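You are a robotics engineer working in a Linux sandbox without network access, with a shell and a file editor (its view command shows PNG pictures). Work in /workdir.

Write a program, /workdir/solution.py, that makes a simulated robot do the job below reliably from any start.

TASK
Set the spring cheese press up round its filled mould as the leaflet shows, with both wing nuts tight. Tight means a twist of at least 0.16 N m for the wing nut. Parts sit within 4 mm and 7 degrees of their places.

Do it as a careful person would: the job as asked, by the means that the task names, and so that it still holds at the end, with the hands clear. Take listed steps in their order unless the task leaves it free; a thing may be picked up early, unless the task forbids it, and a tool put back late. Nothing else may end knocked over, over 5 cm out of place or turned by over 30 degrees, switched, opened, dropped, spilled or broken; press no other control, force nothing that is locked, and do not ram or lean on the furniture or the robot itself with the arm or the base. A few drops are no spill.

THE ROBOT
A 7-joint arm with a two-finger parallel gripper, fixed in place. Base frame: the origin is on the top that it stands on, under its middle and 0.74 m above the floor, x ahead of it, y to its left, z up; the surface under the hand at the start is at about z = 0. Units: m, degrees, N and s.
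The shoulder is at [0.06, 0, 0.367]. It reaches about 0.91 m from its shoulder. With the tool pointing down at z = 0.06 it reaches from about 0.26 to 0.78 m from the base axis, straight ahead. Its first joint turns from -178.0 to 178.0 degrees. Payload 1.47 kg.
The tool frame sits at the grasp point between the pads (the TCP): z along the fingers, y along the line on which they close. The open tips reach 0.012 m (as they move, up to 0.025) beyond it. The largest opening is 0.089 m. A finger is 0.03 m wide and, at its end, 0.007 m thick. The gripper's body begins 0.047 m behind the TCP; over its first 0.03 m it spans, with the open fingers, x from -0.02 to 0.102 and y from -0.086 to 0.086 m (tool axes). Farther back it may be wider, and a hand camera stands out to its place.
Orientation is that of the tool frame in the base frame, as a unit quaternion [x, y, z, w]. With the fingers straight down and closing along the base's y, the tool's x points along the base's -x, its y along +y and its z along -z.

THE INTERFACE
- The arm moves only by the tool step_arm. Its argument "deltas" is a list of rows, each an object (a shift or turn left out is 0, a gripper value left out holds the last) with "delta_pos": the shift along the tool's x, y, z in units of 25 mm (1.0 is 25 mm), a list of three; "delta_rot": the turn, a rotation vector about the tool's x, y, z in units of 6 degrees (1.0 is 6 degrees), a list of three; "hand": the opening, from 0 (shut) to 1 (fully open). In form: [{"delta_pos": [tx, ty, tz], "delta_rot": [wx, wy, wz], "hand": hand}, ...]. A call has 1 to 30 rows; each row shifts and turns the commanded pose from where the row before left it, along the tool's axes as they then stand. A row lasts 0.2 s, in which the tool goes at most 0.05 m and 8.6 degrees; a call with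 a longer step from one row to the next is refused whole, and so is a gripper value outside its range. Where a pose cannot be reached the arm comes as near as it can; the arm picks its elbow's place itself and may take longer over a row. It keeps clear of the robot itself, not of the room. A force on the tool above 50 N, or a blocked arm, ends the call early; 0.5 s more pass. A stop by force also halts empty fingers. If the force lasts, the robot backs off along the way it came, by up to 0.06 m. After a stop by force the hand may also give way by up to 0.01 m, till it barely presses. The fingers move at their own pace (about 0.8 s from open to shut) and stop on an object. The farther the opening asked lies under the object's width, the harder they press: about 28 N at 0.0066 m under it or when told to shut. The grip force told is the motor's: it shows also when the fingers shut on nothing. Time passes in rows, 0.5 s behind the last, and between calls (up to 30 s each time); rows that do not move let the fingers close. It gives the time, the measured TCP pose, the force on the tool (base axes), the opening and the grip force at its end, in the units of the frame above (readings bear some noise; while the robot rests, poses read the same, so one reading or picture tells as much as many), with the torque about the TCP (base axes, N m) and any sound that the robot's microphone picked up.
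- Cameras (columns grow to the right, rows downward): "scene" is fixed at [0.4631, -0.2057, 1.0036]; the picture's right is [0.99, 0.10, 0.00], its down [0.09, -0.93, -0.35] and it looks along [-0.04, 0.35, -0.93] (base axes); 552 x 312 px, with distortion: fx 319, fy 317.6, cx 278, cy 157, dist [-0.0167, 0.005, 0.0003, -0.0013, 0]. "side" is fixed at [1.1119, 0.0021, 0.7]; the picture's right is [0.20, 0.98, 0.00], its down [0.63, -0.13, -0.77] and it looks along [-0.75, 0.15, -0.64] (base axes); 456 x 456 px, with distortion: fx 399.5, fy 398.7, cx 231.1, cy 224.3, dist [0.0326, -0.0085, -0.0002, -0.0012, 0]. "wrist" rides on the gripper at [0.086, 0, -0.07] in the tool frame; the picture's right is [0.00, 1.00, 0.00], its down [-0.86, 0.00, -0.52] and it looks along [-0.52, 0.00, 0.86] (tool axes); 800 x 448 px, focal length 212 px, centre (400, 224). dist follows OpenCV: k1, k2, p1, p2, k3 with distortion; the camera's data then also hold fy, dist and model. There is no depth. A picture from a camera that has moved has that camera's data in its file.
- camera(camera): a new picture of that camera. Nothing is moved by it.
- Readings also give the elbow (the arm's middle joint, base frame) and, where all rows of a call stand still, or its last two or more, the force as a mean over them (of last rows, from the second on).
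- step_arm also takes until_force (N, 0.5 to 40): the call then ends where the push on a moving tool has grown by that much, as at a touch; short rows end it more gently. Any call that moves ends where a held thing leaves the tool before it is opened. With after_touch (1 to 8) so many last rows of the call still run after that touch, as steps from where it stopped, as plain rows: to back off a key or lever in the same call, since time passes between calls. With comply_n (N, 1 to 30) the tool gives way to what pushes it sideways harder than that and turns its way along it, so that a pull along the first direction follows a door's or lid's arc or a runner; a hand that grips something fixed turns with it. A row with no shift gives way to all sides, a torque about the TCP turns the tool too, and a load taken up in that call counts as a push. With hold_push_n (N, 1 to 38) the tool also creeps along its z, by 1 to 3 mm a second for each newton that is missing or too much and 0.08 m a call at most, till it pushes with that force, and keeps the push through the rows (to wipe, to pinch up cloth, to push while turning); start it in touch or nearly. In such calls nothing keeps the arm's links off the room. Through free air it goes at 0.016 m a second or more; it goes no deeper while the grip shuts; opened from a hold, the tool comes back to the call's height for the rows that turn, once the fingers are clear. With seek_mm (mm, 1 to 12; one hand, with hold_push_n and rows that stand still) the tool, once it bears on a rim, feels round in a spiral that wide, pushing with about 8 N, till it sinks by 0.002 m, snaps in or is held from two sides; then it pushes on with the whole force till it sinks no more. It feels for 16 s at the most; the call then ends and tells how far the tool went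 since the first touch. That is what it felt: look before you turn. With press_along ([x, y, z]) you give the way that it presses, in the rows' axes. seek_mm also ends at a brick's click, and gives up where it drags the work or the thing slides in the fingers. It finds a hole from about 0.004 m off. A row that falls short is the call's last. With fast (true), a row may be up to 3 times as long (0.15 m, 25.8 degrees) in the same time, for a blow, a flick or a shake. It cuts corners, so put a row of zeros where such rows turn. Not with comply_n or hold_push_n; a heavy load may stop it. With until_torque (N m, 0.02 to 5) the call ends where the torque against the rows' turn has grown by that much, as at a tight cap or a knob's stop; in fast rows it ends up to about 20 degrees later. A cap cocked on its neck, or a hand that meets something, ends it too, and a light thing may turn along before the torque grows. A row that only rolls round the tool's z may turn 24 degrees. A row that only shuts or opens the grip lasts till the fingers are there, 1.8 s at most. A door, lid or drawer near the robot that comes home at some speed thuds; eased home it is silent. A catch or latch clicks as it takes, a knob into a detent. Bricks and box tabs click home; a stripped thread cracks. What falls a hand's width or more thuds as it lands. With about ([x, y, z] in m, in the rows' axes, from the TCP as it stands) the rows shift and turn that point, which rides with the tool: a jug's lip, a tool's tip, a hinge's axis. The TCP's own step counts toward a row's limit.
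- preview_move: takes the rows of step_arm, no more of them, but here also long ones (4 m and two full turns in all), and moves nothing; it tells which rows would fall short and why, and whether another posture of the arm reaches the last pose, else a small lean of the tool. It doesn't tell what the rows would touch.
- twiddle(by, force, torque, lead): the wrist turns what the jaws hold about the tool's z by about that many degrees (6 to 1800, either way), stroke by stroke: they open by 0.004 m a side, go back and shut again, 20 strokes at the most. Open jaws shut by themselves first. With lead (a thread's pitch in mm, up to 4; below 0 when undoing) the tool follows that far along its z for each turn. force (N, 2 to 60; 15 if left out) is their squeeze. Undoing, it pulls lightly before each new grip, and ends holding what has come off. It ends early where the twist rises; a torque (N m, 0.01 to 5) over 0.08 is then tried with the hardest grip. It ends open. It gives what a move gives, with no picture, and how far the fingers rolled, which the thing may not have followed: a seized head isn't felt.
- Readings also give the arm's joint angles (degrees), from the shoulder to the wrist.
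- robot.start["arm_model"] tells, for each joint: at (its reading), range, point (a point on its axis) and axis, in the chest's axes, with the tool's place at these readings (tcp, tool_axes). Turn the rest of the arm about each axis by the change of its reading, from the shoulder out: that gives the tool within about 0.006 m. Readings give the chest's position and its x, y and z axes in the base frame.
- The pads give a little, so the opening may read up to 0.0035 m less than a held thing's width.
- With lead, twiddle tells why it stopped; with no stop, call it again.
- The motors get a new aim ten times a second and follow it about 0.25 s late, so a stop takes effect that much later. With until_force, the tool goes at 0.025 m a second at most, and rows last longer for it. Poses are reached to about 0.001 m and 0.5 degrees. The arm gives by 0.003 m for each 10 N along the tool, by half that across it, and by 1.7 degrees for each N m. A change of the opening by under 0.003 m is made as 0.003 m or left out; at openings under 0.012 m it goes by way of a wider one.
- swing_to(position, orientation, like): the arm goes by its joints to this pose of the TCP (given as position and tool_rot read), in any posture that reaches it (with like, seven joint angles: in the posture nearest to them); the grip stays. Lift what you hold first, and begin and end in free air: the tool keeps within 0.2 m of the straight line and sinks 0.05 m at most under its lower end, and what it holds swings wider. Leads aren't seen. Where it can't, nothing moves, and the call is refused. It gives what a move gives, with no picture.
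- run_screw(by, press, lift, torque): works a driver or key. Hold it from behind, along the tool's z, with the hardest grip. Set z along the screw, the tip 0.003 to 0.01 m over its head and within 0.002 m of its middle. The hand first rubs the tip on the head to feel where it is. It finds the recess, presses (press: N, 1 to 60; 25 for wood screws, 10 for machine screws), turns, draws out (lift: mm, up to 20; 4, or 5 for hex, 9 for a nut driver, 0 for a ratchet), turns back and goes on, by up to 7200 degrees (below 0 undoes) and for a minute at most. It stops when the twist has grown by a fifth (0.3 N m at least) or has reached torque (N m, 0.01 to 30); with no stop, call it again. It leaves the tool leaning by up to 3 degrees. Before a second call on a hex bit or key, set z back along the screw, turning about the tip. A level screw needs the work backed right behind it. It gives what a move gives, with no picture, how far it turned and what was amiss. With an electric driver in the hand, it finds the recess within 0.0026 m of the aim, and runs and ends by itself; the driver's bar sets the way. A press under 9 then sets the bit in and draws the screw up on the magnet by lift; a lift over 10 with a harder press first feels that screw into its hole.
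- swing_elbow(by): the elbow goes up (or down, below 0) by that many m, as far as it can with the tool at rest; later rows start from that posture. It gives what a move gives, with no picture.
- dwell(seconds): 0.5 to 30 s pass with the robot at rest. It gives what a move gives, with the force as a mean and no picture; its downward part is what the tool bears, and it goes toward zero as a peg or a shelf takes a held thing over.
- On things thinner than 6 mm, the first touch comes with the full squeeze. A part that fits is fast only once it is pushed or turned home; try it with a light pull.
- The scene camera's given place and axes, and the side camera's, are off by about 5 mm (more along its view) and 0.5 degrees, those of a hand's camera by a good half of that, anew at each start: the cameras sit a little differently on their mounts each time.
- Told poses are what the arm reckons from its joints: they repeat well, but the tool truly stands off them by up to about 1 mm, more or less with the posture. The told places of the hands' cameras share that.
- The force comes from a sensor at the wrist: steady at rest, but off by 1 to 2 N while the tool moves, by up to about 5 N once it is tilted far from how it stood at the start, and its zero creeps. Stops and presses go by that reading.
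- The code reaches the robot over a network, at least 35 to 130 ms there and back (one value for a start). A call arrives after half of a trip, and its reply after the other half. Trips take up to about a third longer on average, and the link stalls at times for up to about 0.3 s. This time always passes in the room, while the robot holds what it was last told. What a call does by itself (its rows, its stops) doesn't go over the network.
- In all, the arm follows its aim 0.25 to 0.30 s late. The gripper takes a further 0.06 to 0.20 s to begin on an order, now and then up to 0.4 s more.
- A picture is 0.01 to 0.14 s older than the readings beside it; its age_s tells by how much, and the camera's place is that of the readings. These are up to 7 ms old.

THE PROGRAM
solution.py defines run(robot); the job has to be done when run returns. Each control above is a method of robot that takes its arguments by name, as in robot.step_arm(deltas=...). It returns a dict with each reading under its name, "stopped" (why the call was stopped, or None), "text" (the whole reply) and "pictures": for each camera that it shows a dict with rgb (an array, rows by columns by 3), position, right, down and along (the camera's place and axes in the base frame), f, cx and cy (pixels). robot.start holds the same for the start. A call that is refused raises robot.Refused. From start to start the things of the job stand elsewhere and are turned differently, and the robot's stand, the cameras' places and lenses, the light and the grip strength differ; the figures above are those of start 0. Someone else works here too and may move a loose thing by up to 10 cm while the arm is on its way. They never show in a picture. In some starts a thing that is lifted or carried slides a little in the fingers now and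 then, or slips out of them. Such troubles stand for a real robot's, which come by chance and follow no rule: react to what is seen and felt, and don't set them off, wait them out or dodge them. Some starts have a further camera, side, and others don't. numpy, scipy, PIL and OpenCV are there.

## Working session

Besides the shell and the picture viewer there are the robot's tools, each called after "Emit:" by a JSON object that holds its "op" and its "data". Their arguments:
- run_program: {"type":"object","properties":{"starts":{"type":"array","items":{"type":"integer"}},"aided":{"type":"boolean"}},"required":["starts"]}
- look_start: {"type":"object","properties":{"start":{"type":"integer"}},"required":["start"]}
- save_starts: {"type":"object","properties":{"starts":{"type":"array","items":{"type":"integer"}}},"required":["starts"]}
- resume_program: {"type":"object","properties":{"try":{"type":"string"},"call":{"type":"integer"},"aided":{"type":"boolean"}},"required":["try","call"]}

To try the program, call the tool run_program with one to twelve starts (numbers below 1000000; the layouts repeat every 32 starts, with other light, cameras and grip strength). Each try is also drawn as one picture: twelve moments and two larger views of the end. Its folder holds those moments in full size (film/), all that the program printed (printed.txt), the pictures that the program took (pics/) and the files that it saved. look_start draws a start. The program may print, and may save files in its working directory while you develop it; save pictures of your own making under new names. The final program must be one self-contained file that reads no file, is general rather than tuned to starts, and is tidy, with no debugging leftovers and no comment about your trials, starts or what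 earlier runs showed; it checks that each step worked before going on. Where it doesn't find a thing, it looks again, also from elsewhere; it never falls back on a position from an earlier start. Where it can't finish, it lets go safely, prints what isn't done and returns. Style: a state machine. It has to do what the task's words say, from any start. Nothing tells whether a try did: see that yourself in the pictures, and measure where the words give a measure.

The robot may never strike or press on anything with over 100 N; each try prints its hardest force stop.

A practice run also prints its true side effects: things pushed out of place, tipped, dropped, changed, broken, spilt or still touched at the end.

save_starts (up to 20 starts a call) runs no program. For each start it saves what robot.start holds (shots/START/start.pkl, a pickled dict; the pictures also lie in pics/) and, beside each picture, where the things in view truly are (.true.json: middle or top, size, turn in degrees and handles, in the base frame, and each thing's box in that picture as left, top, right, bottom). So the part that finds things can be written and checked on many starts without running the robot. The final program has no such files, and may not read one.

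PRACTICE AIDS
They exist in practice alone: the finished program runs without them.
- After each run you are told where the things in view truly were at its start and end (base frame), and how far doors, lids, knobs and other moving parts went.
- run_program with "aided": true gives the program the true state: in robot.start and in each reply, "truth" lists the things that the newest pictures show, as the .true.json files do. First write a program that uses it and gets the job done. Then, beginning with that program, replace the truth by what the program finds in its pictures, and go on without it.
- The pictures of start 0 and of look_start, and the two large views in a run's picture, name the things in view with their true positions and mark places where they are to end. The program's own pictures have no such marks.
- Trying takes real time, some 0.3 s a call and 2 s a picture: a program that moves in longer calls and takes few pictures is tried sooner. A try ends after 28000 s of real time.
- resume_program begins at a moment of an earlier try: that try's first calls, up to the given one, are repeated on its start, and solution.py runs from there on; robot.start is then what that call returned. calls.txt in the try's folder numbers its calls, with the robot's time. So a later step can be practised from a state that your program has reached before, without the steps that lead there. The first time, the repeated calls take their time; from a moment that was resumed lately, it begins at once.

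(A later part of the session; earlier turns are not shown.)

```bash
cd /workdir; cat src/a_geo.py
```

```text
"""Sets a spring cheese press up round its mould and tightens both wing nuts.

Every part is found with the hand's camera, by fitting a model of its shape to the pictures. Grasps and arm
postures are chosen against a model of the obstacles. A state machine (Job) works through the leaflet's steps,
checks each one, and fetches a part again if it was moved or has slipped.
"""
from dataclasses import dataclass, field

import cv2
import numpy as np
from scipy import ndimage, optimize
from scipy.spatial.transform import Rotation

MM = 1e-3
UP = np.array([0.0, 0.0, 1.0])
FLAT = np.array([1.0, 1.0, 0.0])


class Setback(Exception):
    """A step did not work; it may be tried again."""


# ---------------------------------------------------------------- geometry

def rot(vector):
    return cv2.Rodrigues(np.asarray(vector, float))[0]


def rotvec(R):
    return Rotation.from_matrix(R).as_rotvec()


def spin(degrees):
    return rot(UP * np.radians(degrees))


def level(degrees):
    return spin(degrees)[:, 0]


def heading(vector):
    return np.degrees(np.arctan2(vector[1], vector[0]))


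def wrap(degrees, period=360):
    return (degrees + period / 2) % period - period / 2


def apart(a, b):
    return float(np.hypot(a[0] - b[0], a[1] - b[1]))


def down(yaw, tilt=0):
    """Tool axes: x heads for yaw, and the fingers lean from straight down toward x by tilt."""
    return spin(yaw) @ np.diag([1.0, -1.0, -1.0]) @ rot([0, np.radians(tilt), 0])


@dataclass
class Pose:
    p: np.ndarray
    R: np.ndarray = field(default_factory=lambda: np.eye(3))

    def __matmul__(self, other):
        return Pose(self(other.p), self.R @ other.R)

    def __call__(self, points):
        return np.asarray(points) @ self.R.T + self.p

    def inverse(self):
        return Pose(-self.p @ self.R, self.R.T)

    def shifted(self, shift):
        return Pose(self.p + shift, self.R)

    def turned(self, turn, about):
        return Pose(about + turn @ (self.p - about), turn @ self.R)

    @property
    def yaw(self):
        return heading(self.R[:, 0])

    @property
    def lean(self):
        return np.degrees(np.arccos(np.clip(self.R[2, 2], -1, 1)))


# ---------------------------------------------------------------- the press

@dataclass(frozen=True)
class Kind:
    """A part's size. Its frame lies in the middle of its underside, with z up and x along its length."""
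    name: str
    length: float
    width: float
    height: float
    held_width: float = 0    # of the place where the jaws take it
    opening: float = 0       # of the jaws on their way to it
    tips_at: float = 0       # height of the finger tips on it
    mouth: float = 0         # height at which it meets what it is fitted to
    seat: float = 0          # height of its underside in the finished press

    @property
    def is_round(self):
        return self.length == self.width


BASE = Kind("base", 0.230, 0.144, 0.032)
DISH = Kind("drip dish", 0.108, 0.108, 0.020, 0.005, 0.024, 0.007, 0.042, 0.032)
MOULD = Kind("mould", 0.084, 0.084, 0.072, 0.084, 0.089, 0.040, 0.052, 0.035)
FOLLOWER = Kind("follower", 0.076, 0.076, 0.044, 0.034, 0.052, 0.024, 0.107, 0.081)
BAR = Kind("cross bar", 0.216, 0.030, 0.018, 0.030, 0.048, 0.005, 0.193, 0.125)
SPRING = Kind("spring", 0.015, 0.015, 0.028, 0.015, 0.032, 0.006, 0.193, 0.143)
COLLAR = Kind("collar", 0.024, 0.024, 0.009, 0.024, 0.040, 0.0015, 0.193, 0.171)
NUT = Kind("wing nut", 0.042, 0.016, 0.021, 0.016, 0.034, 0.003, 0.193, 0.188)
LEAFLET = Kind("leaflet", 0.420, 0.193, 0.265)

ROD_AT, ROD_RADIUS, ROD_TOP = 0.088, 0.004, 0.193
PEG_AT = 0.043
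KNOB_RADIUS, DISC_HEIGHT = 0.017, 0.012
LEAFLET_RUN = 0.165


@dataclass(eq=False)
class Part:
    kind: Kind
    pose: Pose = None
    rod: int = 0             # -1 or 1 for a part that goes on one rod
    fitted: bool = False

    @property
    def upright(self):
        return self.pose.lean < 20

    @property
    def middle(self):
        return self.pose(UP * self.kind.height / 2)

    def hull(self):
        """Points round the part's bottom and top, in its own frame."""
        kind = self.kind
        if kind.is_round:
            angles = np.linspace(0, 2 * np.pi, 16, endpoint=False)
            outline = np.c_[np.cos(angles), np.sin(angles)] * kind.width / 2
        else:
            outline = np.array([(x * kind.length, y * kind.width) for x in np.linspace(-0.5, 0.5, 11) for y in (-0.5, 0.5)])
        top = outline * (2 * KNOB_RADIUS / kind.width if kind is FOLLOWER else 1)
        return np.vstack([np.c_[outline, np.zeros(len(outline))], np.c_[top, np.full(len(top), kind.height)]])

    def solids(self):
        kind, pose = self.kind, self.pose
        top = pose(self.hull())[:, 2].max()
        if not self.upright:
            size = max(kind.length, kind.height) / 2
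            return [post(self.middle, size, top)]
        if kind is BASE:
            return [slab(pose, kind.length, kind.width, top)] + \
                [post(pose([side * ROD_AT, 0, 0]), ROD_RADIUS, ROD_TOP) for side in (-1, 1)] + \
                [post(pose([x * PEG_AT, y * PEG_AT, 0]), 0.003, 0.041) for x in (-1, 1) for y in (-1, 1)]
        if kind is FOLLOWER:
            return [post(pose.p, kind.width / 2, pose.p[2] + DISC_HEIGHT), post(pose.p, KNOB_RADIUS, top)]
        return [post(pose.p, kind.width / 2, top) if kind.is_round else slab(pose, kind.length, kind.width, top)]


# ---------------------------------------------------------------- obstacles

def post(at, radius, top):
    return at[0], at[1], 0, 0, 0, radius, top


def slab(pose, length, width, top):
    return pose.p[0], pose.p[1], np.radians(pose.yaw), length / 2, width / 2, 0, top


STAND_PLATE = slab(Pose(np.array([0.003, 0.045, 0])), 0.266, 0.340, 0.100)
STAND_POST = post((-0.09, 0.17), 0.045, 1.0)
ARM_FOOT = post((0.06, 0), 0.065, 0.45)


def gaps(solids, points):
    """Distance of each point from the nearest solid. A solid is a rounded box that rises from the table."""
    x, y, yaw, a, b, radius, top = np.array(solids).T
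    dx, dy = points[..., :1] - x, points[..., 1:2] - y
    u = np.abs(dx * np.cos(yaw) + dy * np.sin(yaw)) - a
    v = np.abs(dy * np.cos(yaw) - dx * np.sin(yaw)) - b
    beside = np.hypot(np.maximum(u, 0), np.maximum(v, 0)) + np.minimum(np.maximum(u, v), 0) - radius
    above = points[..., 2:] - top
    outside = np.hypot(np.maximum(beside, 0), np.maximum(above, 0))
    return (outside + np.minimum(np.maximum(beside, above), 0)).min(-1)


class World:
    """Where things are believed to be."""

    def __init__(self):
        self.base, self.leaflet = Part(BASE), Part(LEAFLET)
        self.steps = [Part(kind) for kind in (DISH, MOULD, FOLLOWER, BAR)] + \
            [Part(kind) for kind in (SPRING, COLLAR, NUT) for _ in range(2)]
        self.bare_spots = np.zeros((0, 3))

    def known(self, but=()):
        return [part for part in [self.base] + self.steps if part.pose is not None and part not in but]

    def seat(self, part):
        return self.base.pose @ Pose(np.array([part.rod * ROD_AT, 0, part.kind.seat]))

    def room(self, balls, but=(), fixed=(STAND_PLATE, STAND_POST, ARM_FOOT)):
        """The least distance of balls (..., n, 4) from everything on the table."""
        points = balls[..., :3]
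        gap = gaps([solid for part in self.known(but) for solid in part.solids()] + list(fixed), points)
        pose = self.leaflet.pose
        if pose is not None:
            slope = np.array([0, -LEAFLET.height, LEAFLET_RUN]) / np.hypot(LEAFLET.height, LEAFLET_RUN)
            face = (pose.inverse()(points) + [0, LEAFLET.width / 2, 0]) @ slope
            card = gaps([slab(pose, LEAFLET.length, LEAFLET.width, LEAFLET.height)], points)
            wall = gaps([slab(pose @ Pose(np.array([0, 0.62, 0])), 3, 1, 2)], points)
            gap = np.minimum(gap, np.minimum(np.maximum(card, face), wall))
        return (gap - balls[..., 3]).min(-1)


# ---------------------------------------------------------------- the robot's shape

FULL_OPENING = 0.089
PAD_HALF = 0.015


def tip_reach(opening):
    return np.interp(opening, [0, 0.022, 0.045, 0.067, 0.089], [0.0242, 0.025, 0.0233, 0.019, 0.012])


def finger_balls(opening):
    tip, pad = tip_reach(opening), opening / 2
    rows = [(0.0115, pad + 0.0035, tip - 0.0035, 0.0035), (0.010, pad + 0.005, tip - 0.015, 0.005),
            (0.009, pad + 0.007, tip - 0.030, 0.007), (0.007, pad + 0.011, tip - 0.046, 0.011),
            (0.006, pad + 0.026, tip - 0.061, 0.013), (0.006, 0.046 + 0.31 * opening, -0.068, 0.014)]
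    return np.array([(i * x, side * y, z, r) for x, y, z, r in rows for i in (-1, 0, 1) for side in (-1, 1)])


PALM_BALLS = np.array(
    [(x, y, -0.055, 0.008) for x in (-0.013, 0, 0.013) for y in np.linspace(-0.042, 0.042, 7)] +
    [(0, y, z, r) for y in (-0.026, 0, 0.026) for z, r in ((-0.078, 0.028), (-0.100, 0.031))] +
    [(0, y, -0.128, 0.039) for y in (-0.015, 0.015)] +
    [(0, 0, z, 0.046) for z in np.linspace(-0.16, -0.26, 5)] +
    [(-0.040, y, z, 0.018) for y in (-0.010, 0.010) for z in (-0.098, -0.122)] +
    [(0.086, 0, -0.072, 0.021), (0.066, 0, -0.092, 0.011), (0.048, 0, -0.108, 0.011),
     (0, 0.048, -0.162, 0.014)])


def carried(balls, pose):
    return np.c_[pose(balls[:, :3]), balls[:, 3]]


class Kinematics:
    """The arm's chain of joints; angles are in radians."""
    TURN_SCALE = 0.3

    def __init__(self, start):
        model, chest = start["arm_model"], np.array(start["chest position"])
        self.at, self.limits = np.radians(model["at"]), np.radians(model["range"])
        self.points = np.array(model["point"]) + chest
        self.axes = np.array(model["axis"]) / np.linalg.norm(model["axis"], axis=1)[:, None]
        self.tool = Pose(np.array(model["tcp"]) + chest, Rotation.from_matrix(np.transpose(model["tool_axes"])).as_matrix())
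        self.shoulder = self.points[1]

    def azimuth(self, point):
        return heading(point - self.shoulder)

    def around(self, azimuth, radius, height):
        return self.shoulder * FLAT + radius * level(azimuth) + UP * height

    def chain(self, q):
        link, points, axes = Pose(np.zeros(3)), [], []
        for point, axis, change in zip(self.points, self.axes, q - self.at):
            points.append(link(point))
            axes.append(link.R @ axis)
            turn = rot(axis * change)
            link = link @ Pose(point - turn @ point, turn)
        return link @ self.tool, np.array(points), np.array(axes)

    def forward(self, q):
        return self.chain(q)[0]

    def link_balls(self, q):
        _, points, axes = self.chain(q)
        elbow, wrist = points[3], points[5]
        balls = [(*(wrist - axes[4] * back), 0.055) for back in (0.06, 0.12, 0.18, 0.24, 0.30)]
        balls += [(*(wrist + axes[5] * side - axes[4] * back), 0.05) for side in (-0.05, 0, 0.05) for back in (0, 0.06)]
        return np.array(balls + [(*elbow, 0.085)])

    def toward(self, q, pose, weights=1.0):
        """One least-motion step toward a pose: new joints, the error before it, and the Jacobian."""
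        now, points, axes = self.chain(q)
        error = np.r_[pose.p - now.p, self.TURN_SCALE * rotvec(pose.R @ now.R.T)]
        J = np.vstack([np.cross(axes, now.p - points).T, self.TURN_SCALE * axes.T]) * weights
        step = weights * (J.T @ np.linalg.solve(J @ J.T + 2e-5 * np.eye(6), error))
        step *= min(1, 0.4 / (np.abs(step).max() + 1e-9))
        return np.clip(q + step, self.limits[:, 0] + 0.06, self.limits[:, 1] - 0.06), np.linalg.norm(error), J

    def solve(self, pose, elbow=0):
        """Joints that reach the pose with the third joint at elbow degrees, or None."""
        azimuth = self.azimuth(pose.p)
        roll = wrap(azimuth - heading(np.cross(UP, pose.R[:, 1])))
        q = np.radians([azimuth - 0.8 * elbow, 25, elbow, 115, 0, 40, roll])
        for _ in range(40):
            q, error, _ = self.toward(q, pose, np.array([1, 1, 0, 1, 0.5, 1, 1]))
            if error < 0.3 * MM:
                return q
        return None

    def glide(self, q, shift):
        """Joints after a straight shift as the robot makes it (None if out of reach), and how freely it goes."""
        start, freedom = self.forward(q), 1.0
        for part in np.linspace(0, 1, 2 + int(np.linalg.norm(shift) / 0.02)):
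            for _ in range(3):
                q, error, J = self.toward(q, start.shifted(shift * part))
            if error > MM:
                return None, 0
            freedom = min(freedom, np.linalg.svd(J, compute_uv=False)[-1])
        return q, freedom
```

```bash
cd /workdir; cat src/b_arm.py
```

```text
# ---------------------------------------------------------------- moving

class Arm:
    """The robot's controls, in terms of poses in the base frame."""

    def __init__(self, robot):
        self.robot, self.kin = robot, Kinematics(robot.start)
        self.read(robot.start)
        self.aim = self.pose

    def read(self, reply):
        self.pose = Pose(np.array(reply["position"], float), Rotation.from_quat(reply["tool_rot"]).as_matrix())
        self.q = np.radians(reply["joint angles"])
        self.force, self.torque = np.array(reply["wrist_force"]), np.array(reply["torque"])
        self.width, self.stopped = reply["width"], reply["stopped"]

    def follow(self, poses, **options):
        """Goes through the poses, one a row. Returns whether it got to the last one."""
        for first in range(0, len(poses), 30):
            rows = []
            for pose in poses[first:first + 30]:
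                step, self.aim = self.aim.inverse() @ pose, pose
                rows.append({"delta_pos": (step.p / 0.025).tolist(), "delta_rot": (np.degrees(rotvec(step.R)) / 6).tolist()})
            self.read(self.robot.step_arm(deltas=rows, **options))
            if self.stopped or "hold_push_n" in options or "comply_n" in options:
                self.aim = self.pose
            if self.stopped:
                return False
        return np.linalg.norm(self.pose.p - self.aim.p) < 4 * MM

    def move(self, goal, pace=0.03, **options):
        """Goes straight to a pose, by pace metres a row at the most."""
        start, turn = self.aim, rotvec(goal.R @ self.aim.R.T)
        count = int(max(np.linalg.norm(goal.p - start.p) / pace, np.degrees(np.linalg.norm(turn)) / 6)) + 1
        parts = np.arange(1, count + 1) / count
        return self.follow([Pose(start.p + (goal.p - start.p) * t, rot(turn * t) @ start.R) for t in parts], **options)

    def shift(self, shift, pace=0.03, **options):
        return self.move(self.aim.shifted(shift), pace, **options)

    def twist(self, degrees, about, sink=0.0, pace=22, **options):
        """Turns clockwise round the upright line through a point, sinking as it does."""
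        count = int(abs(degrees) / pace) + 1
        parts = np.arange(1, count + 1) / count
        return self.follow([self.aim.turned(spin(-degrees * t), about).shifted(-UP * sink * t) for t in parts], **options)

    def swing(self, q, goal=None):
        """Goes by the joints to a posture, in legs short enough to stay on the direct way."""
        start = self.q
        legs = int(abs(q[0] - start[0]) / np.radians(60)) + 1
        for leg in range(1, legs + 1):
            posture = start + (q - start) * leg / legs
            pose = goal if goal is not None and leg == legs else self.kin.forward(posture)
            self.read(self.robot.swing_to(position=pose.p.tolist(), like=np.degrees(posture).tolist(),
                                          orientation=Rotation.from_matrix(pose.R).as_quat().tolist()))
            self.aim = self.pose if self.stopped else pose
            if self.stopped:
                raise Setback("the arm was stopped on its way")

    def set_jaws(self, opening):
        self.read(self.robot.step_arm(deltas=[{"hand": float(np.clip(opening / FULL_OPENING, 0, 1))}]))

    def rest(self):
        self.read(self.robot.dwell(seconds=0.5))

    def picture(self):
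        return self.robot.camera(camera="wrist")["pictures"]["wrist"]


# ---------------------------------------------------------------- planning

@dataclass
class Option:
    """A pose that the hand might take, and the way to it."""
    pose: Pose
    opening: float
    cost: float = 0.0
    width: float = 0.0       # of the part between the jaws
    rise: float = 0.10       # the hand comes down to the pose from this far above it
    above: np.ndarray = None  # the joints up there


def pinch(yaw, tilt, point, corner_rise):
    """The tool pose whose finger tips pass through a point, with their lower corner at most so much under it."""
    slope = np.sin(np.radians(abs(tilt)))
    inset = min(PAD_HALF, corner_rise / max(slope, 1e-6))
    R = down(yaw, tilt)
    return Pose(point + UP * inset * slope - R[:, 0] * np.sign(tilt) * (inset - PAD_HALF), R)


class Planner:
    TILTS = (0, -10, 10, -20, 20, -30, 30, 38, 46)
    LEAST_ROOM, GOOD_ROOM = 3 * MM, 20 * MM

    def __init__(self, kin, world):
        self.kin, self.world = kin, world

    def grasps(self, part):
        """Ways to take a part from the table."""
        kind, pose, options = part.kind, part.pose, []

        def add(yaw, tilt, point, width, opening, corner_rise, cost=0.0):
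            tips = pinch(yaw, tilt, point, corner_rise)
            options.append(Option(tips.shifted(-tips.R[:, 2] * tip_reach(width)), opening, cost + abs(tilt) / 10, width))

        for tilt in self.TILTS:
            if not part.upright:
                axis, point = heading(pose.R[:, 2]), part.middle * FLAT + UP * MM
                for yaw in (axis, axis + 180):
                    centre = pose(UP * 0.016) * FLAT + UP * MM if kind is NUT else point
                    add(yaw, tilt, centre, kind.length, kind.length + 0.016, 2 * MM)
                for yaw in (axis + 90, axis - 90):
                    add(yaw, tilt, point, kind.height, kind.height + 0.018, 6 * MM, 1 + abs(tilt) / 10)
                continue
            point = pose.p + UP * kind.tips_at
            for yaw in range(0, 360, 15) if kind.is_round else (pose.yaw, pose.yaw + 180):
                for side in (-1, 1) if kind is DISH else (0,):
                    rim = side * (DISH.width / 2 - 1.5 * MM) * level(yaw + 90)
                    add(yaw, tilt, point + rim, kind.held_width, kind.opening, min(5 * MM, kind.height / 4))
        return options

    def placings(self, part, hold, seat, yaws):
        """Ways to bring a held part to a seat; hold is its pose in the tool frame."""
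        kind = part.kind
        rise = max(kind.mouth, ROD_TOP if kind in (DISH, MOULD) else 0) + 0.03 - kind.seat
        opening = min(kind.held_width + 0.012, FULL_OPENING)
        return [Option((seat @ hold.inverse()).turned(spin(yaw), seat.p), opening, rise=rise) for yaw in yaws]

    def rank(self, options, part=None, but=()):
        """Drops options that bring the hand too near to something, and sorts the rest by cost."""
        fingers = np.array([carried(finger_balls(option.opening), option.pose) for option in options])
        palms = np.array([carried(PALM_BALLS, option.pose) for option in options])
        over_table = (palms[..., 2] - palms[..., 3]).min(-1)
        room = np.minimum(self.world.room(fingers, [part, *but]), np.minimum(self.world.room(palms, but) - 3 * MM, over_table))
        for option, gap in zip(options, room):
            option.cost += max(0, self.GOOD_ROOM - gap) / (4 * MM)
        return sorted((option for option, gap in zip(options, room) if gap > self.LEAST_ROOM), key=lambda option: option.cost)

    def posture(self, option):
        """Finds the arm's posture for an option. Returns its added cost, or None if there is none."""
        if np.linalg.norm(option.pose(-0.247 * UP) - self.kin.shoulder) > 0.725:
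            return None
        for elbow in (0, 60, -60):
            q = self.kin.solve(option.pose, elbow)
            if q is None:
                continue
            links = self.kin.link_balls(q)
            if min(self.world.room(links, fixed=[STAND_PLATE]), (links[:, 2] - links[:, 3]).min()) < 0.012:
                continue
            option.above, freedom = self.kin.glide(q, UP * option.rise)
            if freedom > (0.06 if q[3] > np.pi / 2 else 0.025):
                return abs(elbow) / 40 + 0.1 / freedom + 2 * (max(abs(q[6]), abs(option.above[6])) / np.radians(160)) ** 4
        return None

    def best(self, options, part=None, but=(), suits=lambda option: True):
        chosen, least = None, np.inf
        for option in self.rank(options, part, but) if options else ():
            if option.cost + 1 > least:
                break
            extra = self.posture(option)
            if extra is not None and option.cost + extra < least and suits(option):
                chosen, least = option, option.cost + extra
        return chosen

    def room_along(self, postures, balls, but):
        """The least room that the hand (balls, in the tool frame) and the arm have on a way through joint space."""
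        hands, links = [], []
        for a, b in zip(postures, postures[1:]):
            for t in np.linspace(0, 1, 2 + int(np.abs(b - a).max() / np.radians(2))):
                hands.append(carried(balls, self.kin.forward(a + (b - a) * t)))
                links.append(self.kin.link_balls(a + (b - a) * t))
        hands, links = np.array(hands), np.array(links)
        over_table = min((group[..., 2] - group[..., 3]).min() for group in (hands, links))
        return min(self.world.room(hands, but).min(), self.world.room(links, but, [STAND_PLATE, STAND_POST]).min(), over_table)

    def route(self, q, goal, balls, but):
        """The lowest clear way from one posture to another: the rise at its start and end, and the postures between."""
        kin = self.kin
        ends = [kin.forward(q), kin.forward(goal)]
        routes = []
        for height in (0, 0.14, 0.20, 0.26, 0.30, 0.34):
            rises = [max(0, height - end.p[2]) for end in ends]
            (first, _), (last, _) = kin.glide(q, UP * rises[0]), kin.glide(goal, UP * rises[1])
            if first is None or last is None:
                continue
            lofts = []
            for end in ends:
                azimuth = kin.azimuth(end.p)
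                yaw = heading(np.cross(UP, end.R[:, 1]))
                lofts.append(kin.solve(Pose(kin.around(azimuth, 0.42, 0.36), down(yaw))))
            for middle in ([], lofts):
                if all(posture is not None for posture in middle):
                    room = self.room_along([first, *middle, last], balls, but)
                    routes.append((room, rises, middle + [last]))
                    if room > 0.025:
                        return routes[-1][1:]
        if routes and max(route[0] for route in routes) > 0.008:
            return max(routes, key=lambda route: route[0])[1:]
        raise Setback("there is no clear way for the arm")
```

```bash
cd /workdir; cat src/d_job.py; cat src/x_debug.py src/y_trutheyes.py
```

```text
# ---------------------------------------------------------------- the job

PITCH = 1.25 * MM
TIGHT = 0.24


class Job:
    """The state machine. Each state is a method that returns the next state, or None at the end."""
    TRIES = 6

    def __init__(self, robot):
        self.robot, self.world, self.arm = robot, World(), Arm(robot)
        self.planner, self.eyes = Planner(self.arm.kin, self.world), Eyes(self.arm, self.world)
        self.part = None      # the part being worked on
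        self.hold = None      # its pose in the tool frame while it is held
        self.grasp = None
        self.then = None      # the state that follows the grasp
        self.setbacks = 0
        self.tight = set()

    def run(self):
        state = self.survey
        while state:
            try:
                trace("STATE", state.__name__, self.part and self.part.kind.name)
                state = state()
            except (Setback, self.robot.Refused) as trouble:
                trace("SETBACK", trouble)
                self.setbacks += 1
                state = self.recover if self.setbacks < self.TRIES else None

    # ------------------------------------------------------------ going places

    def travel(self, goal, q):
        """Takes the hand, with what it holds, to a pose in free air."""
        arm = self.arm
        balls, but = np.vstack([finger_balls(arm.width), PALM_BALLS]), []
        if self.hold is not None:
            points = self.hold(self.part.hull())
            balls, but = np.vstack([balls, np.c_[points, np.zeros(len(points))]]), [self.part]
        (rise, fall), postures = self.planner.route(arm.q, q, balls, but)
        if rise > MM:
            arm.shift(UP * rise)
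        for posture in postures[:-1]:
            arm.swing(posture)
        arm.swing(postures[-1], goal.shifted(UP * fall))
        if fall > MM:
            self.go(goal)

    def go(self, goal, pace=0.03, **options):
        if not self.arm.move(goal, pace, **options):
            raise Setback("the hand did not get there")

    def go_above(self, option):
        self.travel(option.pose.shifted(UP * option.rise), option.above)

    def check_hold(self):
        if abs(self.arm.width - self.grasp.width) > min(5 * MM, 0.7 * self.grasp.width):
            self.hold = None
            raise Setback(f"the {self.part.kind.name} is not in the hand")

    def let_go(self, opening, rise):
        self.part.pose, self.hold = self.arm.pose @ self.hold, None
        self.arm.set_jaws(opening)
        self.arm.shift(UP * rise)

    # ------------------------------------------------------------ states

    def survey(self):
        self.eyes.survey()
        return self.choose

    def choose(self):
        """Takes up the first step of the leaflet that is not done."""
        todo = [part for part in self.world.steps if not part.fitted]
        if not todo:
            return self.tighten
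        self.part = todo[0]
        if self.part.kind.mouth == ROD_TOP and self.part.kind is not BAR:
            taken = [part.rod for part in self.world.steps if part.kind is self.part.kind and part.fitted]
            self.part.rod = -taken[0] if taken else 1
        return self.plan

    def fittings(self, hold):
        part = self.part
        seat = self.world.seat(part)
        if part.kind is BAR:
            return self.planner.placings(part, hold, seat, (0, 180))
        options = self.planner.placings(part, hold, seat, range(0, 360, 15))
        for option in options:
            option.cost = 2 * abs(option.pose.R[:, 1] @ seat.R[:, 1]) if part.rod else 0
        return options

    def best_fitting(self, hold):
        nested = [part for part in self.world.steps if part.kind is MOULD and self.part.kind is FOLLOWER]
        return self.planner.best(self.fittings(hold), but=[self.part] + nested)

    def best_setting_down(self, hold, poses):
        """Where and how to put the held part on a bare spot of the table, in one of the given (pose, cost)."""
        kin, hull = self.arm.kin, self.part.hull()
        spots = self.world.bare_spots
        room = self.world.room(np.c_[spots, np.zeros(len(spots))][:, None], [self.part])
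        costs = np.abs(np.linalg.norm((spots - kin.shoulder)[:, :2], axis=1) - 0.52) / 0.05 + np.maximum(0, 0.16 - room) / 0.02
        options = []
        for index in np.argsort(costs)[:12]:
            for R, cost in poses:
                resting = Pose(spots[index] - UP * (hull @ R[2]).min(), R)
                options += [Option((resting @ hold.inverse()).turned(spin(yaw), spots[index]), self.grasp.width + 0.012,
                                   costs[index] + cost) for yaw in range(0, 360, 30)]
        return self.planner.best(options, but=[self.part])

    def plan(self):
        """Chooses the grasp: one that fits the part, else one that stands it up, else one that moves it somewhere better."""
        part, planner = self.part, self.planner
        if part.upright:
            self.then = self.carry
            self.grasp = planner.best(planner.grasps(part), part,
                                      suits=lambda option: self.best_fitting(option.pose.inverse() @ part.pose))
        else:
            self.then = self.stand_up
            R = down(heading(part.pose.R[:, 2]))
            centre = part.pose(UP * 0.016) * FLAT + 0.009 * R[:, 0] + UP * (MM + tip_reach(part.kind.length))
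            self.grasp = planner.best([Option(Pose(centre, R), part.kind.length + 0.014, width=part.kind.length)], part)
        if self.grasp is None:
            self.then = self.relocate
            self.grasp = planner.best(planner.grasps(part), part)
        if self.grasp is None:
            raise Setback(f"there is no room to take the {part.kind.name}")
        return self.pick

    def pick(self):
        arm, part, grasp = self.arm, self.part, self.grasp
        arm.set_jaws(grasp.opening)
        self.go_above(grasp)
        pose = grasp.pose
        for rise in (max(0.03, part.kind.height - part.kind.tips_at + 0.012), 0):
            before = part.pose
            self.eyes.find(part)
            if apart(before.p, part.pose.p) > 8 * MM:
                return self.plan
            turn = spin(0 if part.kind.is_round and part.upright else wrap(part.pose.yaw - before.yaw, 180))
            pose = pose.turned(turn, before.p).shifted((part.pose.p - before.p) * FLAT)
            self.go(pose.shifted(UP * rise), until_force=8)
        self.eyes.find(part)
        arm.set_jaws(max(0, grasp.width - 0.012))
        self.hold = arm.pose.inverse() @ part.pose
        self.check_hold()
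        self.go(arm.aim.shifted(UP * 0.025), 0.015)
        overhang = 0.02 - gaps([STAND_PLATE], part.pose(part.hull())).min()
        if overhang > 0:
            self.go(arm.aim.shifted(level(heading(part.pose.p - [*STAND_PLATE[:2], 0])) * 1.4 * overhang))
        self.check_hold()
        self.hold = self.eyes.in_hand(part, self.hold)
        return self.then

    def set_down(self, poses):
        option = self.best_setting_down(self.hold, poses)
        if option is None:
            raise Setback(f"there is no place to set the {self.part.kind.name} down")
        self.go_above(option)
        self.check_hold()
        self.eyes.in_hand(self.part, self.hold)
        self.go(option.pose.shifted(UP * 8 * MM))
        self.arm.shift(-UP * 9 * MM, MM, until_force=3)
        self.let_go(option.opening, option.rise)

    def relocate(self):
        self.set_down([(self.part.pose.R, 0)])
        self.eyes.find(self.part)
        return self.plan

    def stand_up(self):
        """Tips the lying part most of the way onto its underside; its weight does the rest."""
        pose = self.part.pose
        axis = np.cross(pose.R[:, 2], UP)
        self.set_down([(rot(axis * np.radians(turn)) @ pose.R, (80 - turn) / 3) for turn in (75, 70, 65)])
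        self.part.pose = Pose(self.part.pose.p * FLAT, spin(self.part.pose.yaw))
        self.eyes.find(self.part)
        return self.plan

    def carry(self):
        self.fitting = self.best_fitting(self.hold)
        if self.fitting is None:
            raise Setback(f"there is no room to fit the {self.part.kind.name}")
        self.go_above(self.fitting)
        self.check_hold()
        return self.fit

    def over_seat(self, height):
        """The tool pose, turned as it is now, that holds the part upright over its seat at a height."""
        seat, now = self.world.seat(self.part), self.arm.aim @ self.hold
        yaw = seat.yaw + wrap(now.yaw - seat.yaw, 180) if self.part.kind is BAR else now.yaw
        return Pose(seat.p * FLAT + UP * height, spin(yaw)) @ self.hold.inverse()

    def fit(self):
        arm, part, kind = self.arm, self.part, self.part.kind
        self.eyes.find(self.world.base)
        self.hold = self.eyes.in_hand(part, self.hold)
        self.go(self.over_seat(kind.mouth + 0.015))
        self.eyes.find(self.world.base)
        self.hold = self.eyes.in_hand(part, self.hold)
        self.go(self.over_seat(kind.mouth + 0.004))
        self.check_hold()
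        if not self.lower():
            raise Setback(f"the {kind.name} does not go in")
        if kind is NUT:
            return self.start_thread
        self.let_go(self.fitting.opening, self.fitting.rise)
        return self.check_fit

    def lower(self):
        """Lowers the held part to its seat, feeling round for the way in if it catches at the mouth."""
        arm, kind = self.arm, self.part.kind
        inside = max(kind.mouth - 5 * MM, kind.seat)
        tries = [(0, 0)] + [(radius, angle) for radius, count in ((1.3, 6), (2.6, 10)) for angle in np.arange(count) * 360 / count]
        for radius, angle in tries:
            aside = level(angle) * radius * MM
            arm.move(self.over_seat(kind.mouth + 2 * MM).shifted(aside))
            arm.move(self.over_seat(inside - MM).shifted(aside), MM, until_force=7)
            trace("LOWER", radius, angle, (arm.pose @ self.hold).p, arm.force)
            if (arm.pose @ self.hold).p[2] < inside + 2 * MM:
                break
            arm.shift(UP * 4 * MM)
            self.check_hold()
        else:
            return False
        for _ in range(4):
            if (arm.pose @ self.hold).p[2] < kind.seat + 2.5 * MM:
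                return True
            if (arm.pose @ self.hold).p[2] < kind.seat + 0.008 or arm.move(self.over_seat(kind.seat + 0.006), 0.005, until_force=10):
                arm.move(self.over_seat(kind.seat - 0.5 * MM), 1.5 * MM, until_force=4)
        return (arm.pose @ self.hold).p[2] < kind.seat + 5 * MM

    def check_fit(self):
        self.eyes.find(self.part)
        self.part.fitted, self.setbacks = True, 0
        return self.choose

    def start_thread(self):
        arm = self.arm
        self.arm.twist(120, self.world.seat(self.part).p, pace=12, hold_push_n=4)
        self.let_go(0.056, 0.04)
        return self.check_fit

    def drive(self, nut, strokes):
        arm, seat = self.arm, self.world.seat(nut)
        yaw = arm.kin.azimuth(seat.p) + 90
        yaw += wrap(nut.pose.yaw - yaw, 180)
        height = nut.pose.p[2] + 0.005 + tip_reach(0.016)
        option = Option(Pose(seat.p * FLAT + UP * height, down(yaw)), 0.056, rise=0.04)
        self.planner.posture(option)
        self.go_above(option)
        self.eyes.find(nut)
        self.go(option.pose, until_force=6)
        centre = seat.p
        for _ in range(strokes):
            arm.set_jaws(0)
            start = arm.aim
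            done = not arm.twist(180, centre, PITCH / 2, pace=12, until_torque=0.1)
            trace("STROKE", nut.rod, arm.torque, arm.force, arm.width, done, round(wrap(start.yaw - arm.pose.yaw - 90) + 90))
            if done:
                for _ in range(25):
                    arm.twist(2, centre)
                    trace("SNUG", arm.torque, arm.force, arm.width, round(wrap(start.yaw - arm.pose.yaw - 90) + 90, 1))
                    if arm.torque[2] > 0.33:
                        break
            nudge = arm.force * FLAT * 0.05 * MM
            arm.set_jaws(0.056)
            if done:
                break
            arm.twist(-180, centre + nudge / 2)
            centre = centre + nudge
        arm.shift(UP * 0.04)
        self.eyes.find(nut)
        return done

    def tighten(self):
        nuts = self.world.steps[-2:]
        for turn in range(4):
            nuts = [nut for nut in nuts if not self.drive(nut, 7)]
        self.arm.shift(UP * 0.05)
        return None

    def recover(self):
        if self.hold is not None:
            return None
        self.arm.shift(UP * 0.08)
        self.eyes.survey()
        return self.choose


def run(robot):
    Job(robot).run()


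import pickle as _pickle
np.set_printoptions(precision=4, suppress=True, linewidth=250)
_state = {"n": 0, "truth": []}
def trace(*a):
    with open("log.txt", "a") as f: f.write(" ".join(map(str, a)) + "\n")
def _logged(name):
    inner = getattr(Arm, name)
    def outer(self, *a, **k):
        try: return inner(self, *a, **k)
        finally:
            r = self.reply
            trace(f"  {r['time_s']:.1f} {name} p", self.pose.p, "e", np.round((self.pose.p - self.aim.p) * 1e3, 1), np.round(np.degrees(rotvec(self.pose.R @ self.aim.R.T)), 1), "F", self.force, "T", self.torque, "w", self.width, np.round(np.degrees(self.q)).astype(int), (self.stopped or "")[:70], r.get("sound", ""), list(k.items()) or "")
    setattr(Arm, name, outer)
_read = Arm.read
def _read2(self, reply): self.reply = reply; _read(self, reply)
Arm.read = _read2
for _n in ("follow", "swing", "set_jaws", "rest"): _logged(_n)
def _picture(self, tag=""):
    r = self.robot.camera(camera="wrist"); _state["n"] += 1; _state["truth"] = r.get("truth", [])
    pic = dict(r["pictures"]["wrist"]); pic["png"] = cv2.imencode(".png", pic.pop("rgb")[:, :, ::-1])[1]
    _pickle.dump(dict(pic=pic, truth=_state["truth"], width=self.width, tag=tag or _state.get("tag", ""), q=self.q), open(f"p{_state['n']:03d}.pkl", "wb"))
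    trace("  PIC", _state["n"], tag)
    return r["pictures"]["wrist"]
Arm.picture = _picture
_NAMES = {"base": "press base", "drip dish": "drip dish", "mould": "filled cheese mould", "follower": "cheese follower", "cross bar": "cross bar", "spring": "press spring", "collar": "thrust collar", "wing nut": "wing nut", "leaflet": "cheese press leaflet"}
def true_pose(kind, t):
    c = np.array(t["centre"])
    if kind is BASE or kind is LEAFLET: return Pose(c * FLAT, spin(t["yaw"]))
    R = spin(t["yaw"]) @ rot([np.radians(t["tilt"] if t["tilt"] > 45 else 0), 0, 0])
    return Pose(c - R[:, 2] * kind.height / 2, R)
def true_near(kind, p, truth=None):
    T = [t for t in (truth or _state["truth"]) if t["name"] == _NAMES[kind.name]]
    return min(T, key=lambda t: np.linalg.norm(np.array(t["centre"]) - p)) if T else None


class Eyes:
    def __init__(self, arm, world): self.arm, self.world = arm, world
    def survey(self):
        arm, world, kin = self.arm, self.world, self.arm.kin; seen = list(arm.robot.start["truth"]) if world.base.pose is None else []
        def add():
            arm.picture("survey")
            for t in _state["truth"]:
                seen[:] = [o for o in seen if not (o["name"] == t["name"] and apart(o["centre"], t["centre"]) < 0.01)] + [t]
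        add()
        if arm.pose.p[2] < 0.32: arm.shift(UP * (0.32 - arm.pose.p[2]))
        P = Pose(kin.around(0, 0.36, 0.34), down(0, 31)); arm.swing(kin.solve(P), P); add()
        az = kin.azimuth(np.array(true_near(BASE, np.zeros(3), seen)["centre"]))
        for d, r, roll, tilt in ((-35, 0.36, -60, 0), (-30, 0.43, 0, 31), (0, 0.46, 0, 31), (30, 0.43, 0, 31), (35, 0.36, 60, 0)):
            P = Pose(kin.around(az + d, r, 0.31), down(az + d + roll, tilt)); arm.swing(kin.solve(P), P); add()
        for kind in (BASE, LEAFLET, DISH, MOULD, FOLLOWER, BAR, SPRING, COLLAR, NUT):
            T = [t for t in seen if t["name"] == _NAMES[kind.name]]
            parts = [p for p in [world.base, world.leaflet] + world.steps if p.kind is kind]
            for p in parts:
                if p.fitted: T = [t for t in T if apart(t["centre"], p.pose.p) > 0.01]
            for p, t in zip([p for p in parts if not p.fitted], T): p.pose = true_pose(kind, t)
        trace("SURVEY", [(p.kind.name, p.pose is not None and p.pose.p) for p in [world.base, world.leaflet] + world.steps])
        if not len(world.bare_spots):
            c = np.array([p.pose.p for p in world.known()]); g = np.array([(x, y, 0) for x in np.arange(-0.3, 0.9, 0.04) for y in np.arange(-0.9, 0.9, 0.04)])
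            world.bare_spots = g[np.linalg.norm(g[:, None] - c, axis=2).min(1) < 0.05]
    def find(self, part):
        self.arm.picture("find " + part.kind.name); t = true_near(part.kind, part.middle)
        trace("  TRUE", part.kind.name, t and (t["centre"], t["yaw"], t["tilt"]), [(o["name"][-6:], o["centre"], o["yaw"], o["tilt"]) for o in _state["truth"] if part.fitted and o["name"] in ("cross bar", "press base", "cheese follower")])
        if t: part.pose = true_pose(part.kind, t)
    def in_hand(self, part, hold):
        self.arm.picture("hand " + part.kind.name); now = self.arm.pose @ hold; mid = now(UP * part.kind.height / 2); t = true_near(part.kind, mid)
        if t is None: trace("  HAND none"); return hold
        d = (np.array(t["centre"]) - mid)
        trace("  HAND", part.kind.name, np.round(d @ self.arm.pose.R * 1e3, 1), "yaw", round(wrap(t["yaw"] - now.yaw, 180)), "tilt", t["tilt"], round(now.lean))
        return self.arm.pose.inverse() @ now.shifted(d * (1 if np.linalg.norm(d) > 1.5 * MM else 0.4))
```

```bash
cd /workdir; grep -n -E "STATE (pick|carry|fit) cross bar" runs/015_start1/log.txt; awk '/STATE pick cross bar/{f=1} f' runs/015_start1/log.txt | cut -c1-260 | head -50
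```

```text
150:STATE pick cross bar
165:STATE carry cross bar
169:STATE fit cross bar
STATE pick cross bar
  115.0 set_jaws p [ 0.2683 -0.4242  0.1885] e [ 0.6  0.3 -0.1] [0.1 0.2 0.1] F [0.2 0.  0.2] T [0.   0.03 0.02] w 0.0462 [ -68   10   -4  134   53   36 -111]   
  117.2 swing p [ 0.0719 -0.4049  0.1295] e [-0.1  0.1  0.1] [ 0.2 -0.1  0.1] F [0.3 0.2 0.1] T [-0.01  0.05  0.  ] w 0.0462 [-87  10  -1 142   1  28 -45]   
  PIC 35 find cross bar
  TRUE cross bar ([0.072, -0.405, 0.009], 136.0, 0) []
  120.7 follow p [ 0.072  -0.4046  0.0595] e [0.  0.4 0.1] [ 0.2 -0.1  0.2] F [ 0.3  0.1 -0.1] T [0.   0.03 0.  ] w 0.0462 [-89  23   0 141   0  16 -44]   [('until_force', 8)]
  PIC 36 find cross bar
  TRUE cross bar ([0.072, -0.405, 0.009], 136.0, 0) []
  122.7 follow p [ 0.0719 -0.4053  0.0292] e [-0.1 -0.3 -0.2] [0.3 0.  0.2] F [0.4 0.2 0.2] T [-0.03  0.05  0.  ] w 0.0462 [-89  29   0 140   0  11 -44]   [('until_force', 8)]
  PIC 37 find cross bar
  TRUE cross bar ([0.072, -0.405, 0.009], 136.0, 0) []
  124.0 set_jaws p [ 0.0719 -0.4053  0.0292] e [-0.1 -0.3 -0.2] [ 0.2 -0.1  0.2] F [0.2 0.2 0.3] T [-0.02  0.08  0.01] w 0.0299 [-89  29   0 140   0  11 -44]   
  125.1 follow p [ 0.0719 -0.404   0.055 ] e [-0.1  1.   0.6] [0.3 0.  0.2] F [-0.1  0.3 -0.6] T [-0.04 -0.01 -0.01] w 0.0299 [-89  24   0 141   0  15 -44]   
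  PIC 38 hand cross bar
  HAND cross bar [ 0.2  0.2 -0.2] yaw 0 tilt 0 0
STATE carry cross bar
  127.1 swing p [ 0.072  -0.4202  0.3601] e [-0.  -0.2  0.1] [0.  0.1 0. ] F [-0.1  0.1 -0.8] T [-0.01 -0.03 -0.01] w 0.0299 [-85 -10  -3 123  -1  68 -44]   
  129.4 swing p [ 0.2502 -0.374   0.3591] e [ 0.1  0.6 -0.9] [ 0.2 -0.1  0. ] F [ 0.   0.1 -1. ] T [-0.01  0.01  0.  ] w 0.0299 [-62 -11  -1 123   0  68  30]   
  130.6 swing p [ 0.2758 -0.4245  0.2516] e [ 0.   0.5 -0.5] [0.2 0.1 0.2] F [ 0.2  0.1 -0.8] T [-0.01  0.03  0.  ] w 0.0299 [-61   6  -2 122   0  51  29]   
STATE fit cross bar
  PIC 39 find base
  TRUE base ([0.276, -0.425, 0.096], -93.0, 0) []
  PIC 40 hand cross bar
  HAND cross bar [ 0.6 -0.1  2.5] yaw 0 tilt 0 0
  138.3 follow p [ 0.2755 -0.4256  0.2394] e [-0.7 -0.  -0.2] [-0.2 -0.1  0. ] F [ 0.2  0.2 -0.8] T [-0.02  0.03  0.  ] w 0.0299 [ 12  44 -86 120  49  66 175]   
  PIC 41 find base
  TRUE base ([0.276, -0.425, 0.096], -93.0, 0) []
  PIC 42 hand cross bar
  HAND cross bar [-0.9  0.7  2.8] yaw 0 tilt 0 0
  139.4 follow p [ 0.2752 -0.4238  0.2317] e [-0.4  0.9  0.3] [-0.2 -0.1  0.1] F [ 0.3  0.2 -0.5] T [-0.03  0.04  0.  ] w 0.0299 [ 12  44 -85 121  50  65 175]   
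  140.2 follow p [ 0.2754 -0.4236  0.2298] e [-0.2  1.1  0.4] [-0.2 -0.1  0.1] F [ 0.3  0.3 -0.6] T [-0.04  0.04  0.  ] w 0.0299 [ 11  44 -85 121  50  65 175]   
  142.7 follow p [ 0.2747 -0.4248  0.2235] e [-0.9 -0.1  2.1] [ 0.2 -0.1  0. ] F [ 0.2 -1.   2.9] T [ 0.23  0.01 -0.01] w 0.0299 [ 10  45 -84 121  50  65 174]   [('until_force', 7)]
LOWER 0 0 [ 0.2752 -0.425   0.1891] [ 0.2 -1.   2.9]
  144.2 follow p [ 0.2748 -0.4262  0.2145] e [0. 0. 0.] [0. 0. 0.] F [ 0.6 -3.4 -2.8] T [-0.15 -0.05  0.08] w 0.0299 [ 10  45 -82 121  52  63 174] stopped in row 5: the force on the tool changed by as much as was aske  [('until_force', 10)]
  145.8 follow p [ 0.2759 -0.4241  0.2016] e [0. 0. 0.] [0. 0. 0.] F [ 1.1 -0.8 -4.4] T [ 0.    0.01 -0.03] w 0.0299 [  9  46 -81 122  53  62 174] stopped in row 5: the force on the tool changed by as much as was aske  [('until_force', 10)]
  147.1 follow p [ 0.2757 -0.4244  0.2017] e [0. 0. 0.] [0. 0. 0.] F [ 0.8  0.9 -1.5] T [ 0.02  0.01 -0.05] w 0.0299 [  9  46 -81 122  53  62 174] stopped in row 3: the force on the tool changed by as much as was aske  [('until_force', 10)]
  148.2 follow p [ 0.2757 -0.4244  0.2012] e [0. 0. 0.] [0. 0. 0.] F [ 2.2 -1.5 -2.9] T [-0.05 -0.02 -0.07] w 0.0299 [  9  46 -80 122  53  62 174] stopped in row 3: the force on the tool changed by as much as was aske  [('until_force', 10)]
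SETBACK the cross bar does not go in
STATE recover cross bar
```

```bash
cd /workdir; awk '/STATE pick cross bar/{f=1} f' runs/015_start10/log.txt | cut -c1-260 | head -50
```

```text
STATE pick cross bar
  126.7 set_jaws p [0.3869 0.2268 0.1841] e [ 0.  -0.2 -0.2] [-0.   0.   0.2] F [-0.3  0.1  0.1] T [-0.03 -0.05  0.  ] w 0.0465 [ 32   0   2 143   0  36   0]   
  128.2 swing p [0.4799 0.0149 0.129 ] e [-0.1 -1.1 -0.4] [ 0.1  0.1 -0.4] F [-0.3  0.   0.2] T [-0.04 -0.08  0.01] w 0.0465 [  2  12   0 139   1  28  17]   
  PIC 37 find cross bar
  TRUE cross bar ([0.48, 0.016, 0.009], 165.0, 0) []
  131.8 follow p [0.4802 0.0162 0.0594] e [ 0.2  0.2 -0. ] [-0.1  0.  -0.1] F [-0.3  0.3  0.4] T [-0.06 -0.05  0.  ] w 0.0465 [  3  25   0 138   0  17  17]   [('until_force', 8)]
  PIC 38 find cross bar
  TRUE cross bar ([0.48, 0.016, 0.009], 165.0, 0) []
  133.7 follow p [0.48   0.0165 0.0293] e [ 0.   0.5 -0.1] [-0.1  0.  -0.1] F [-0.3  0.3  0.3] T [-0.06 -0.04  0.  ] w 0.0465 [  3  30   0 137   0  13  17]   [('until_force', 8)]
  PIC 39 find cross bar
  TRUE cross bar ([0.48, 0.016, 0.009], 165.0, 0) []
  135.1 set_jaws p [0.48   0.0164 0.0295] e [0.  0.4 0.1] [-0.1  0.  -0.1] F [-0.2  0.1  0.6] T [-0.08 -0.2  -0.01] w 0.0301 [  3  30   0 137   0  13  17]   
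  136.2 follow p [0.4795 0.0164 0.054 ] e [-0.5  0.4 -0.4] [-0.1  0.  -0.1] F [-0.2  0.2 -0.7] T [-0.04 -0.03  0.  ] w 0.0301 [  3  26   0 138   0  16  17]   
  PIC 40 hand cross bar
  HAND cross bar [ 0.5 -0.1 -0.5] yaw 0 tilt 0 0
STATE carry cross bar
  137.6 follow p [0.4793 0.0164 0.1411] e [-0.7  0.4  0.5] [-0.1  0.  -0.1] F [ 0.1  0.2 -1.1] T [-0.04 -0.01  0.01] w 0.0301 [  3  10  -1 139   0  30  17]   
  139.2 swing p [0.4795 0.0168 0.3602] e [-0.2  0.1  0.2] [-0.  0. -0.] F [-0.4  0.3 -0.4] T [-0.06 -0.07  0.  ] w 0.0301 [  3 -11  -1 123   0  68  18]   
  141.4 swing p [0.405  0.2398 0.3599] e [ 0.3 -0.1 -0.1] [-0.  -0.1  0.2] F [-0.1  0.2 -0.6] T [-0.04 -0.02  0.  ] w 0.0301 [ 33 -11   1 123   0  68  36]   
  143.4 swing p [0.3868 0.2279 0.2523] e [0.1 0.6 0. ] [ 0.1 -0.1  0.1] F [-0.2  0.3 -0.7] T [-0.05 -0.03  0.01] w 0.0301 [ 33  -8   2 139   0  49  37]   
STATE fit cross bar
  PIC 41 find base
  TRUE base ([0.387, 0.227, 0.096], -2.0, 0) []
  PIC 42 hand cross bar
  HAND cross bar [-0.1 -0.4  2. ] yaw 0 tilt 0 0
  151.3 follow p [0.3864 0.2272 0.2407] e [-0.8  0.1  1.4] [ 0.   0.1 11.5] F [-0.3  0.1 -0.6] T [-0.03 -0.05  0.  ] w 0.0301 [-47 -33  77 137  39  58 175]   
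  PIC 43 find base
  TRUE base ([0.387, 0.227, 0.096], -2.0, 0) []
  PIC 44 hand cross bar
  HAND cross bar [ 0.2 -0.1 -0.6] yaw 0 tilt 0 0
  152.3 follow p [0.3869 0.2275 0.2292] e [-0.4  0.4  1.1] [ 0.   0.1 11.5] F [-0.2  0.3 -0.5] T [-0.06 -0.03  0.02] w 0.0301 [-48 -32  80 138  40  56 175]   
  153.2 follow p [0.3869 0.2273 0.228 ] e [-0.4  0.2  1.9] [ 0.   0.1 11.5] F [-0.3  0.1 -0.6] T [-0.02 -0.04  0.01] w 0.0301 [-49 -32  80 138  40  56 175]   
  155.7 follow p [0.3872 0.2274 0.2209] e [-0.1  0.3  2.8] [ 0.   0.5 11.6] F [-0.3  0.   3.7] T [-0.06  0.31  0.07] w 0.0301 [-51 -33  82 138  42  56 174]   [('until_force', 7)]
LOWER 0 0 [0.3867 0.2272 0.1898] [-0.3  0.   3.7]
  158.7 follow p [0.3869 0.227  0.1632] e [-0.4 -0.1  1.1] [ 0.   0.2 11.8] F [ 0.4 -2.6  0.5] T [-0.06  0.03  0.28] w 0.0301 [-61 -39  96 139  54  51 166]   [('until_force', 10)]
  160.3 follow p [0.3875 0.2268 0.1601] e [0. 0. 0.] [0. 0. 0.] F [ 0.1 -1.3  0.6] T [-0.03 -0.06  0.18] w 0.0301 [-61 -39  97 139  55  51 166] stopped in row 5: the force on the tool changed by as much as was aske  [('until_force', 4)]
  161.6 follow p [0.3874 0.227  0.16  ] e [0. 0. 0.] [0. 0. 0.] F [-0.2 -0.1  0.9] T [-0.05 -0.08  0.07] w 0.0301 [-61 -39  97 139  55  51 165] stopped in row 4: the force on the tool changed by as much as was aske  [('until_force', 4)]
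  162.8 follow p [0.3874 0.2266 0.1599] e [0. 0. 0.] [0. 0. 0.] F [ 0.1 -0.5  0.7] T [-0.04 -0.1   0.17] w 0.0301 [-61 -39  97 139  55  50 166] stopped in row 3: the force on the tool changed by as much as was aske  [('until_force', 4)]
  164.0 follow p [0.3872 0.2268 0.1599] e [0. 0. 0.] [0. 0. 0.] F [-0.1  0.1  0.7] T [-0.04 -0.07  0.05] w 0.0301 [-61 -39  97 140  55  50 165] stopped in row 3: the force on the tool changed by as much as was aske  [('until_force', 4)]
  165.0 set_jaws p [0.3864 0.2279 0.1601] e [-0.8  1.1  0.2] [-0.5  0.4 -0.5] F [-0.2  0.2  0.2] T [-0.05 -0.04  0.  ] w 0.0425 [-61 -40  97 139  54  51 166]   
  166.5 follow p [0.3875 0.2279 0.2397] e [  0.3   1.1 -18.2] [-0.5  0.2 -0.5] F [-0.2  0.2  0.1] T [-0.04 -0.03  0.01] w 0.0418 [-48 -33  78 137  39  58 175]   
STATE check_fit cross bar
  PIC 45 find cross bar
  TRUE cross bar ([0.284, 0.204, 0.071], 15.0, 36) []
STATE choose cross bar
STATE plan spring
STATE pick spring
  167.7 set_jaws p [0.3875 0.228  0.2395] e [  0.3   1.2 -18.4] [-0.5  0.3 -0.5] F [-0.3  0.4  0.1] T [-0.07 -0.04  0.  ] w 0.0319 [-48 -33  78 137  39  58 175]   
SETBACK there is no clear way for the arm
STATE recover spring
```

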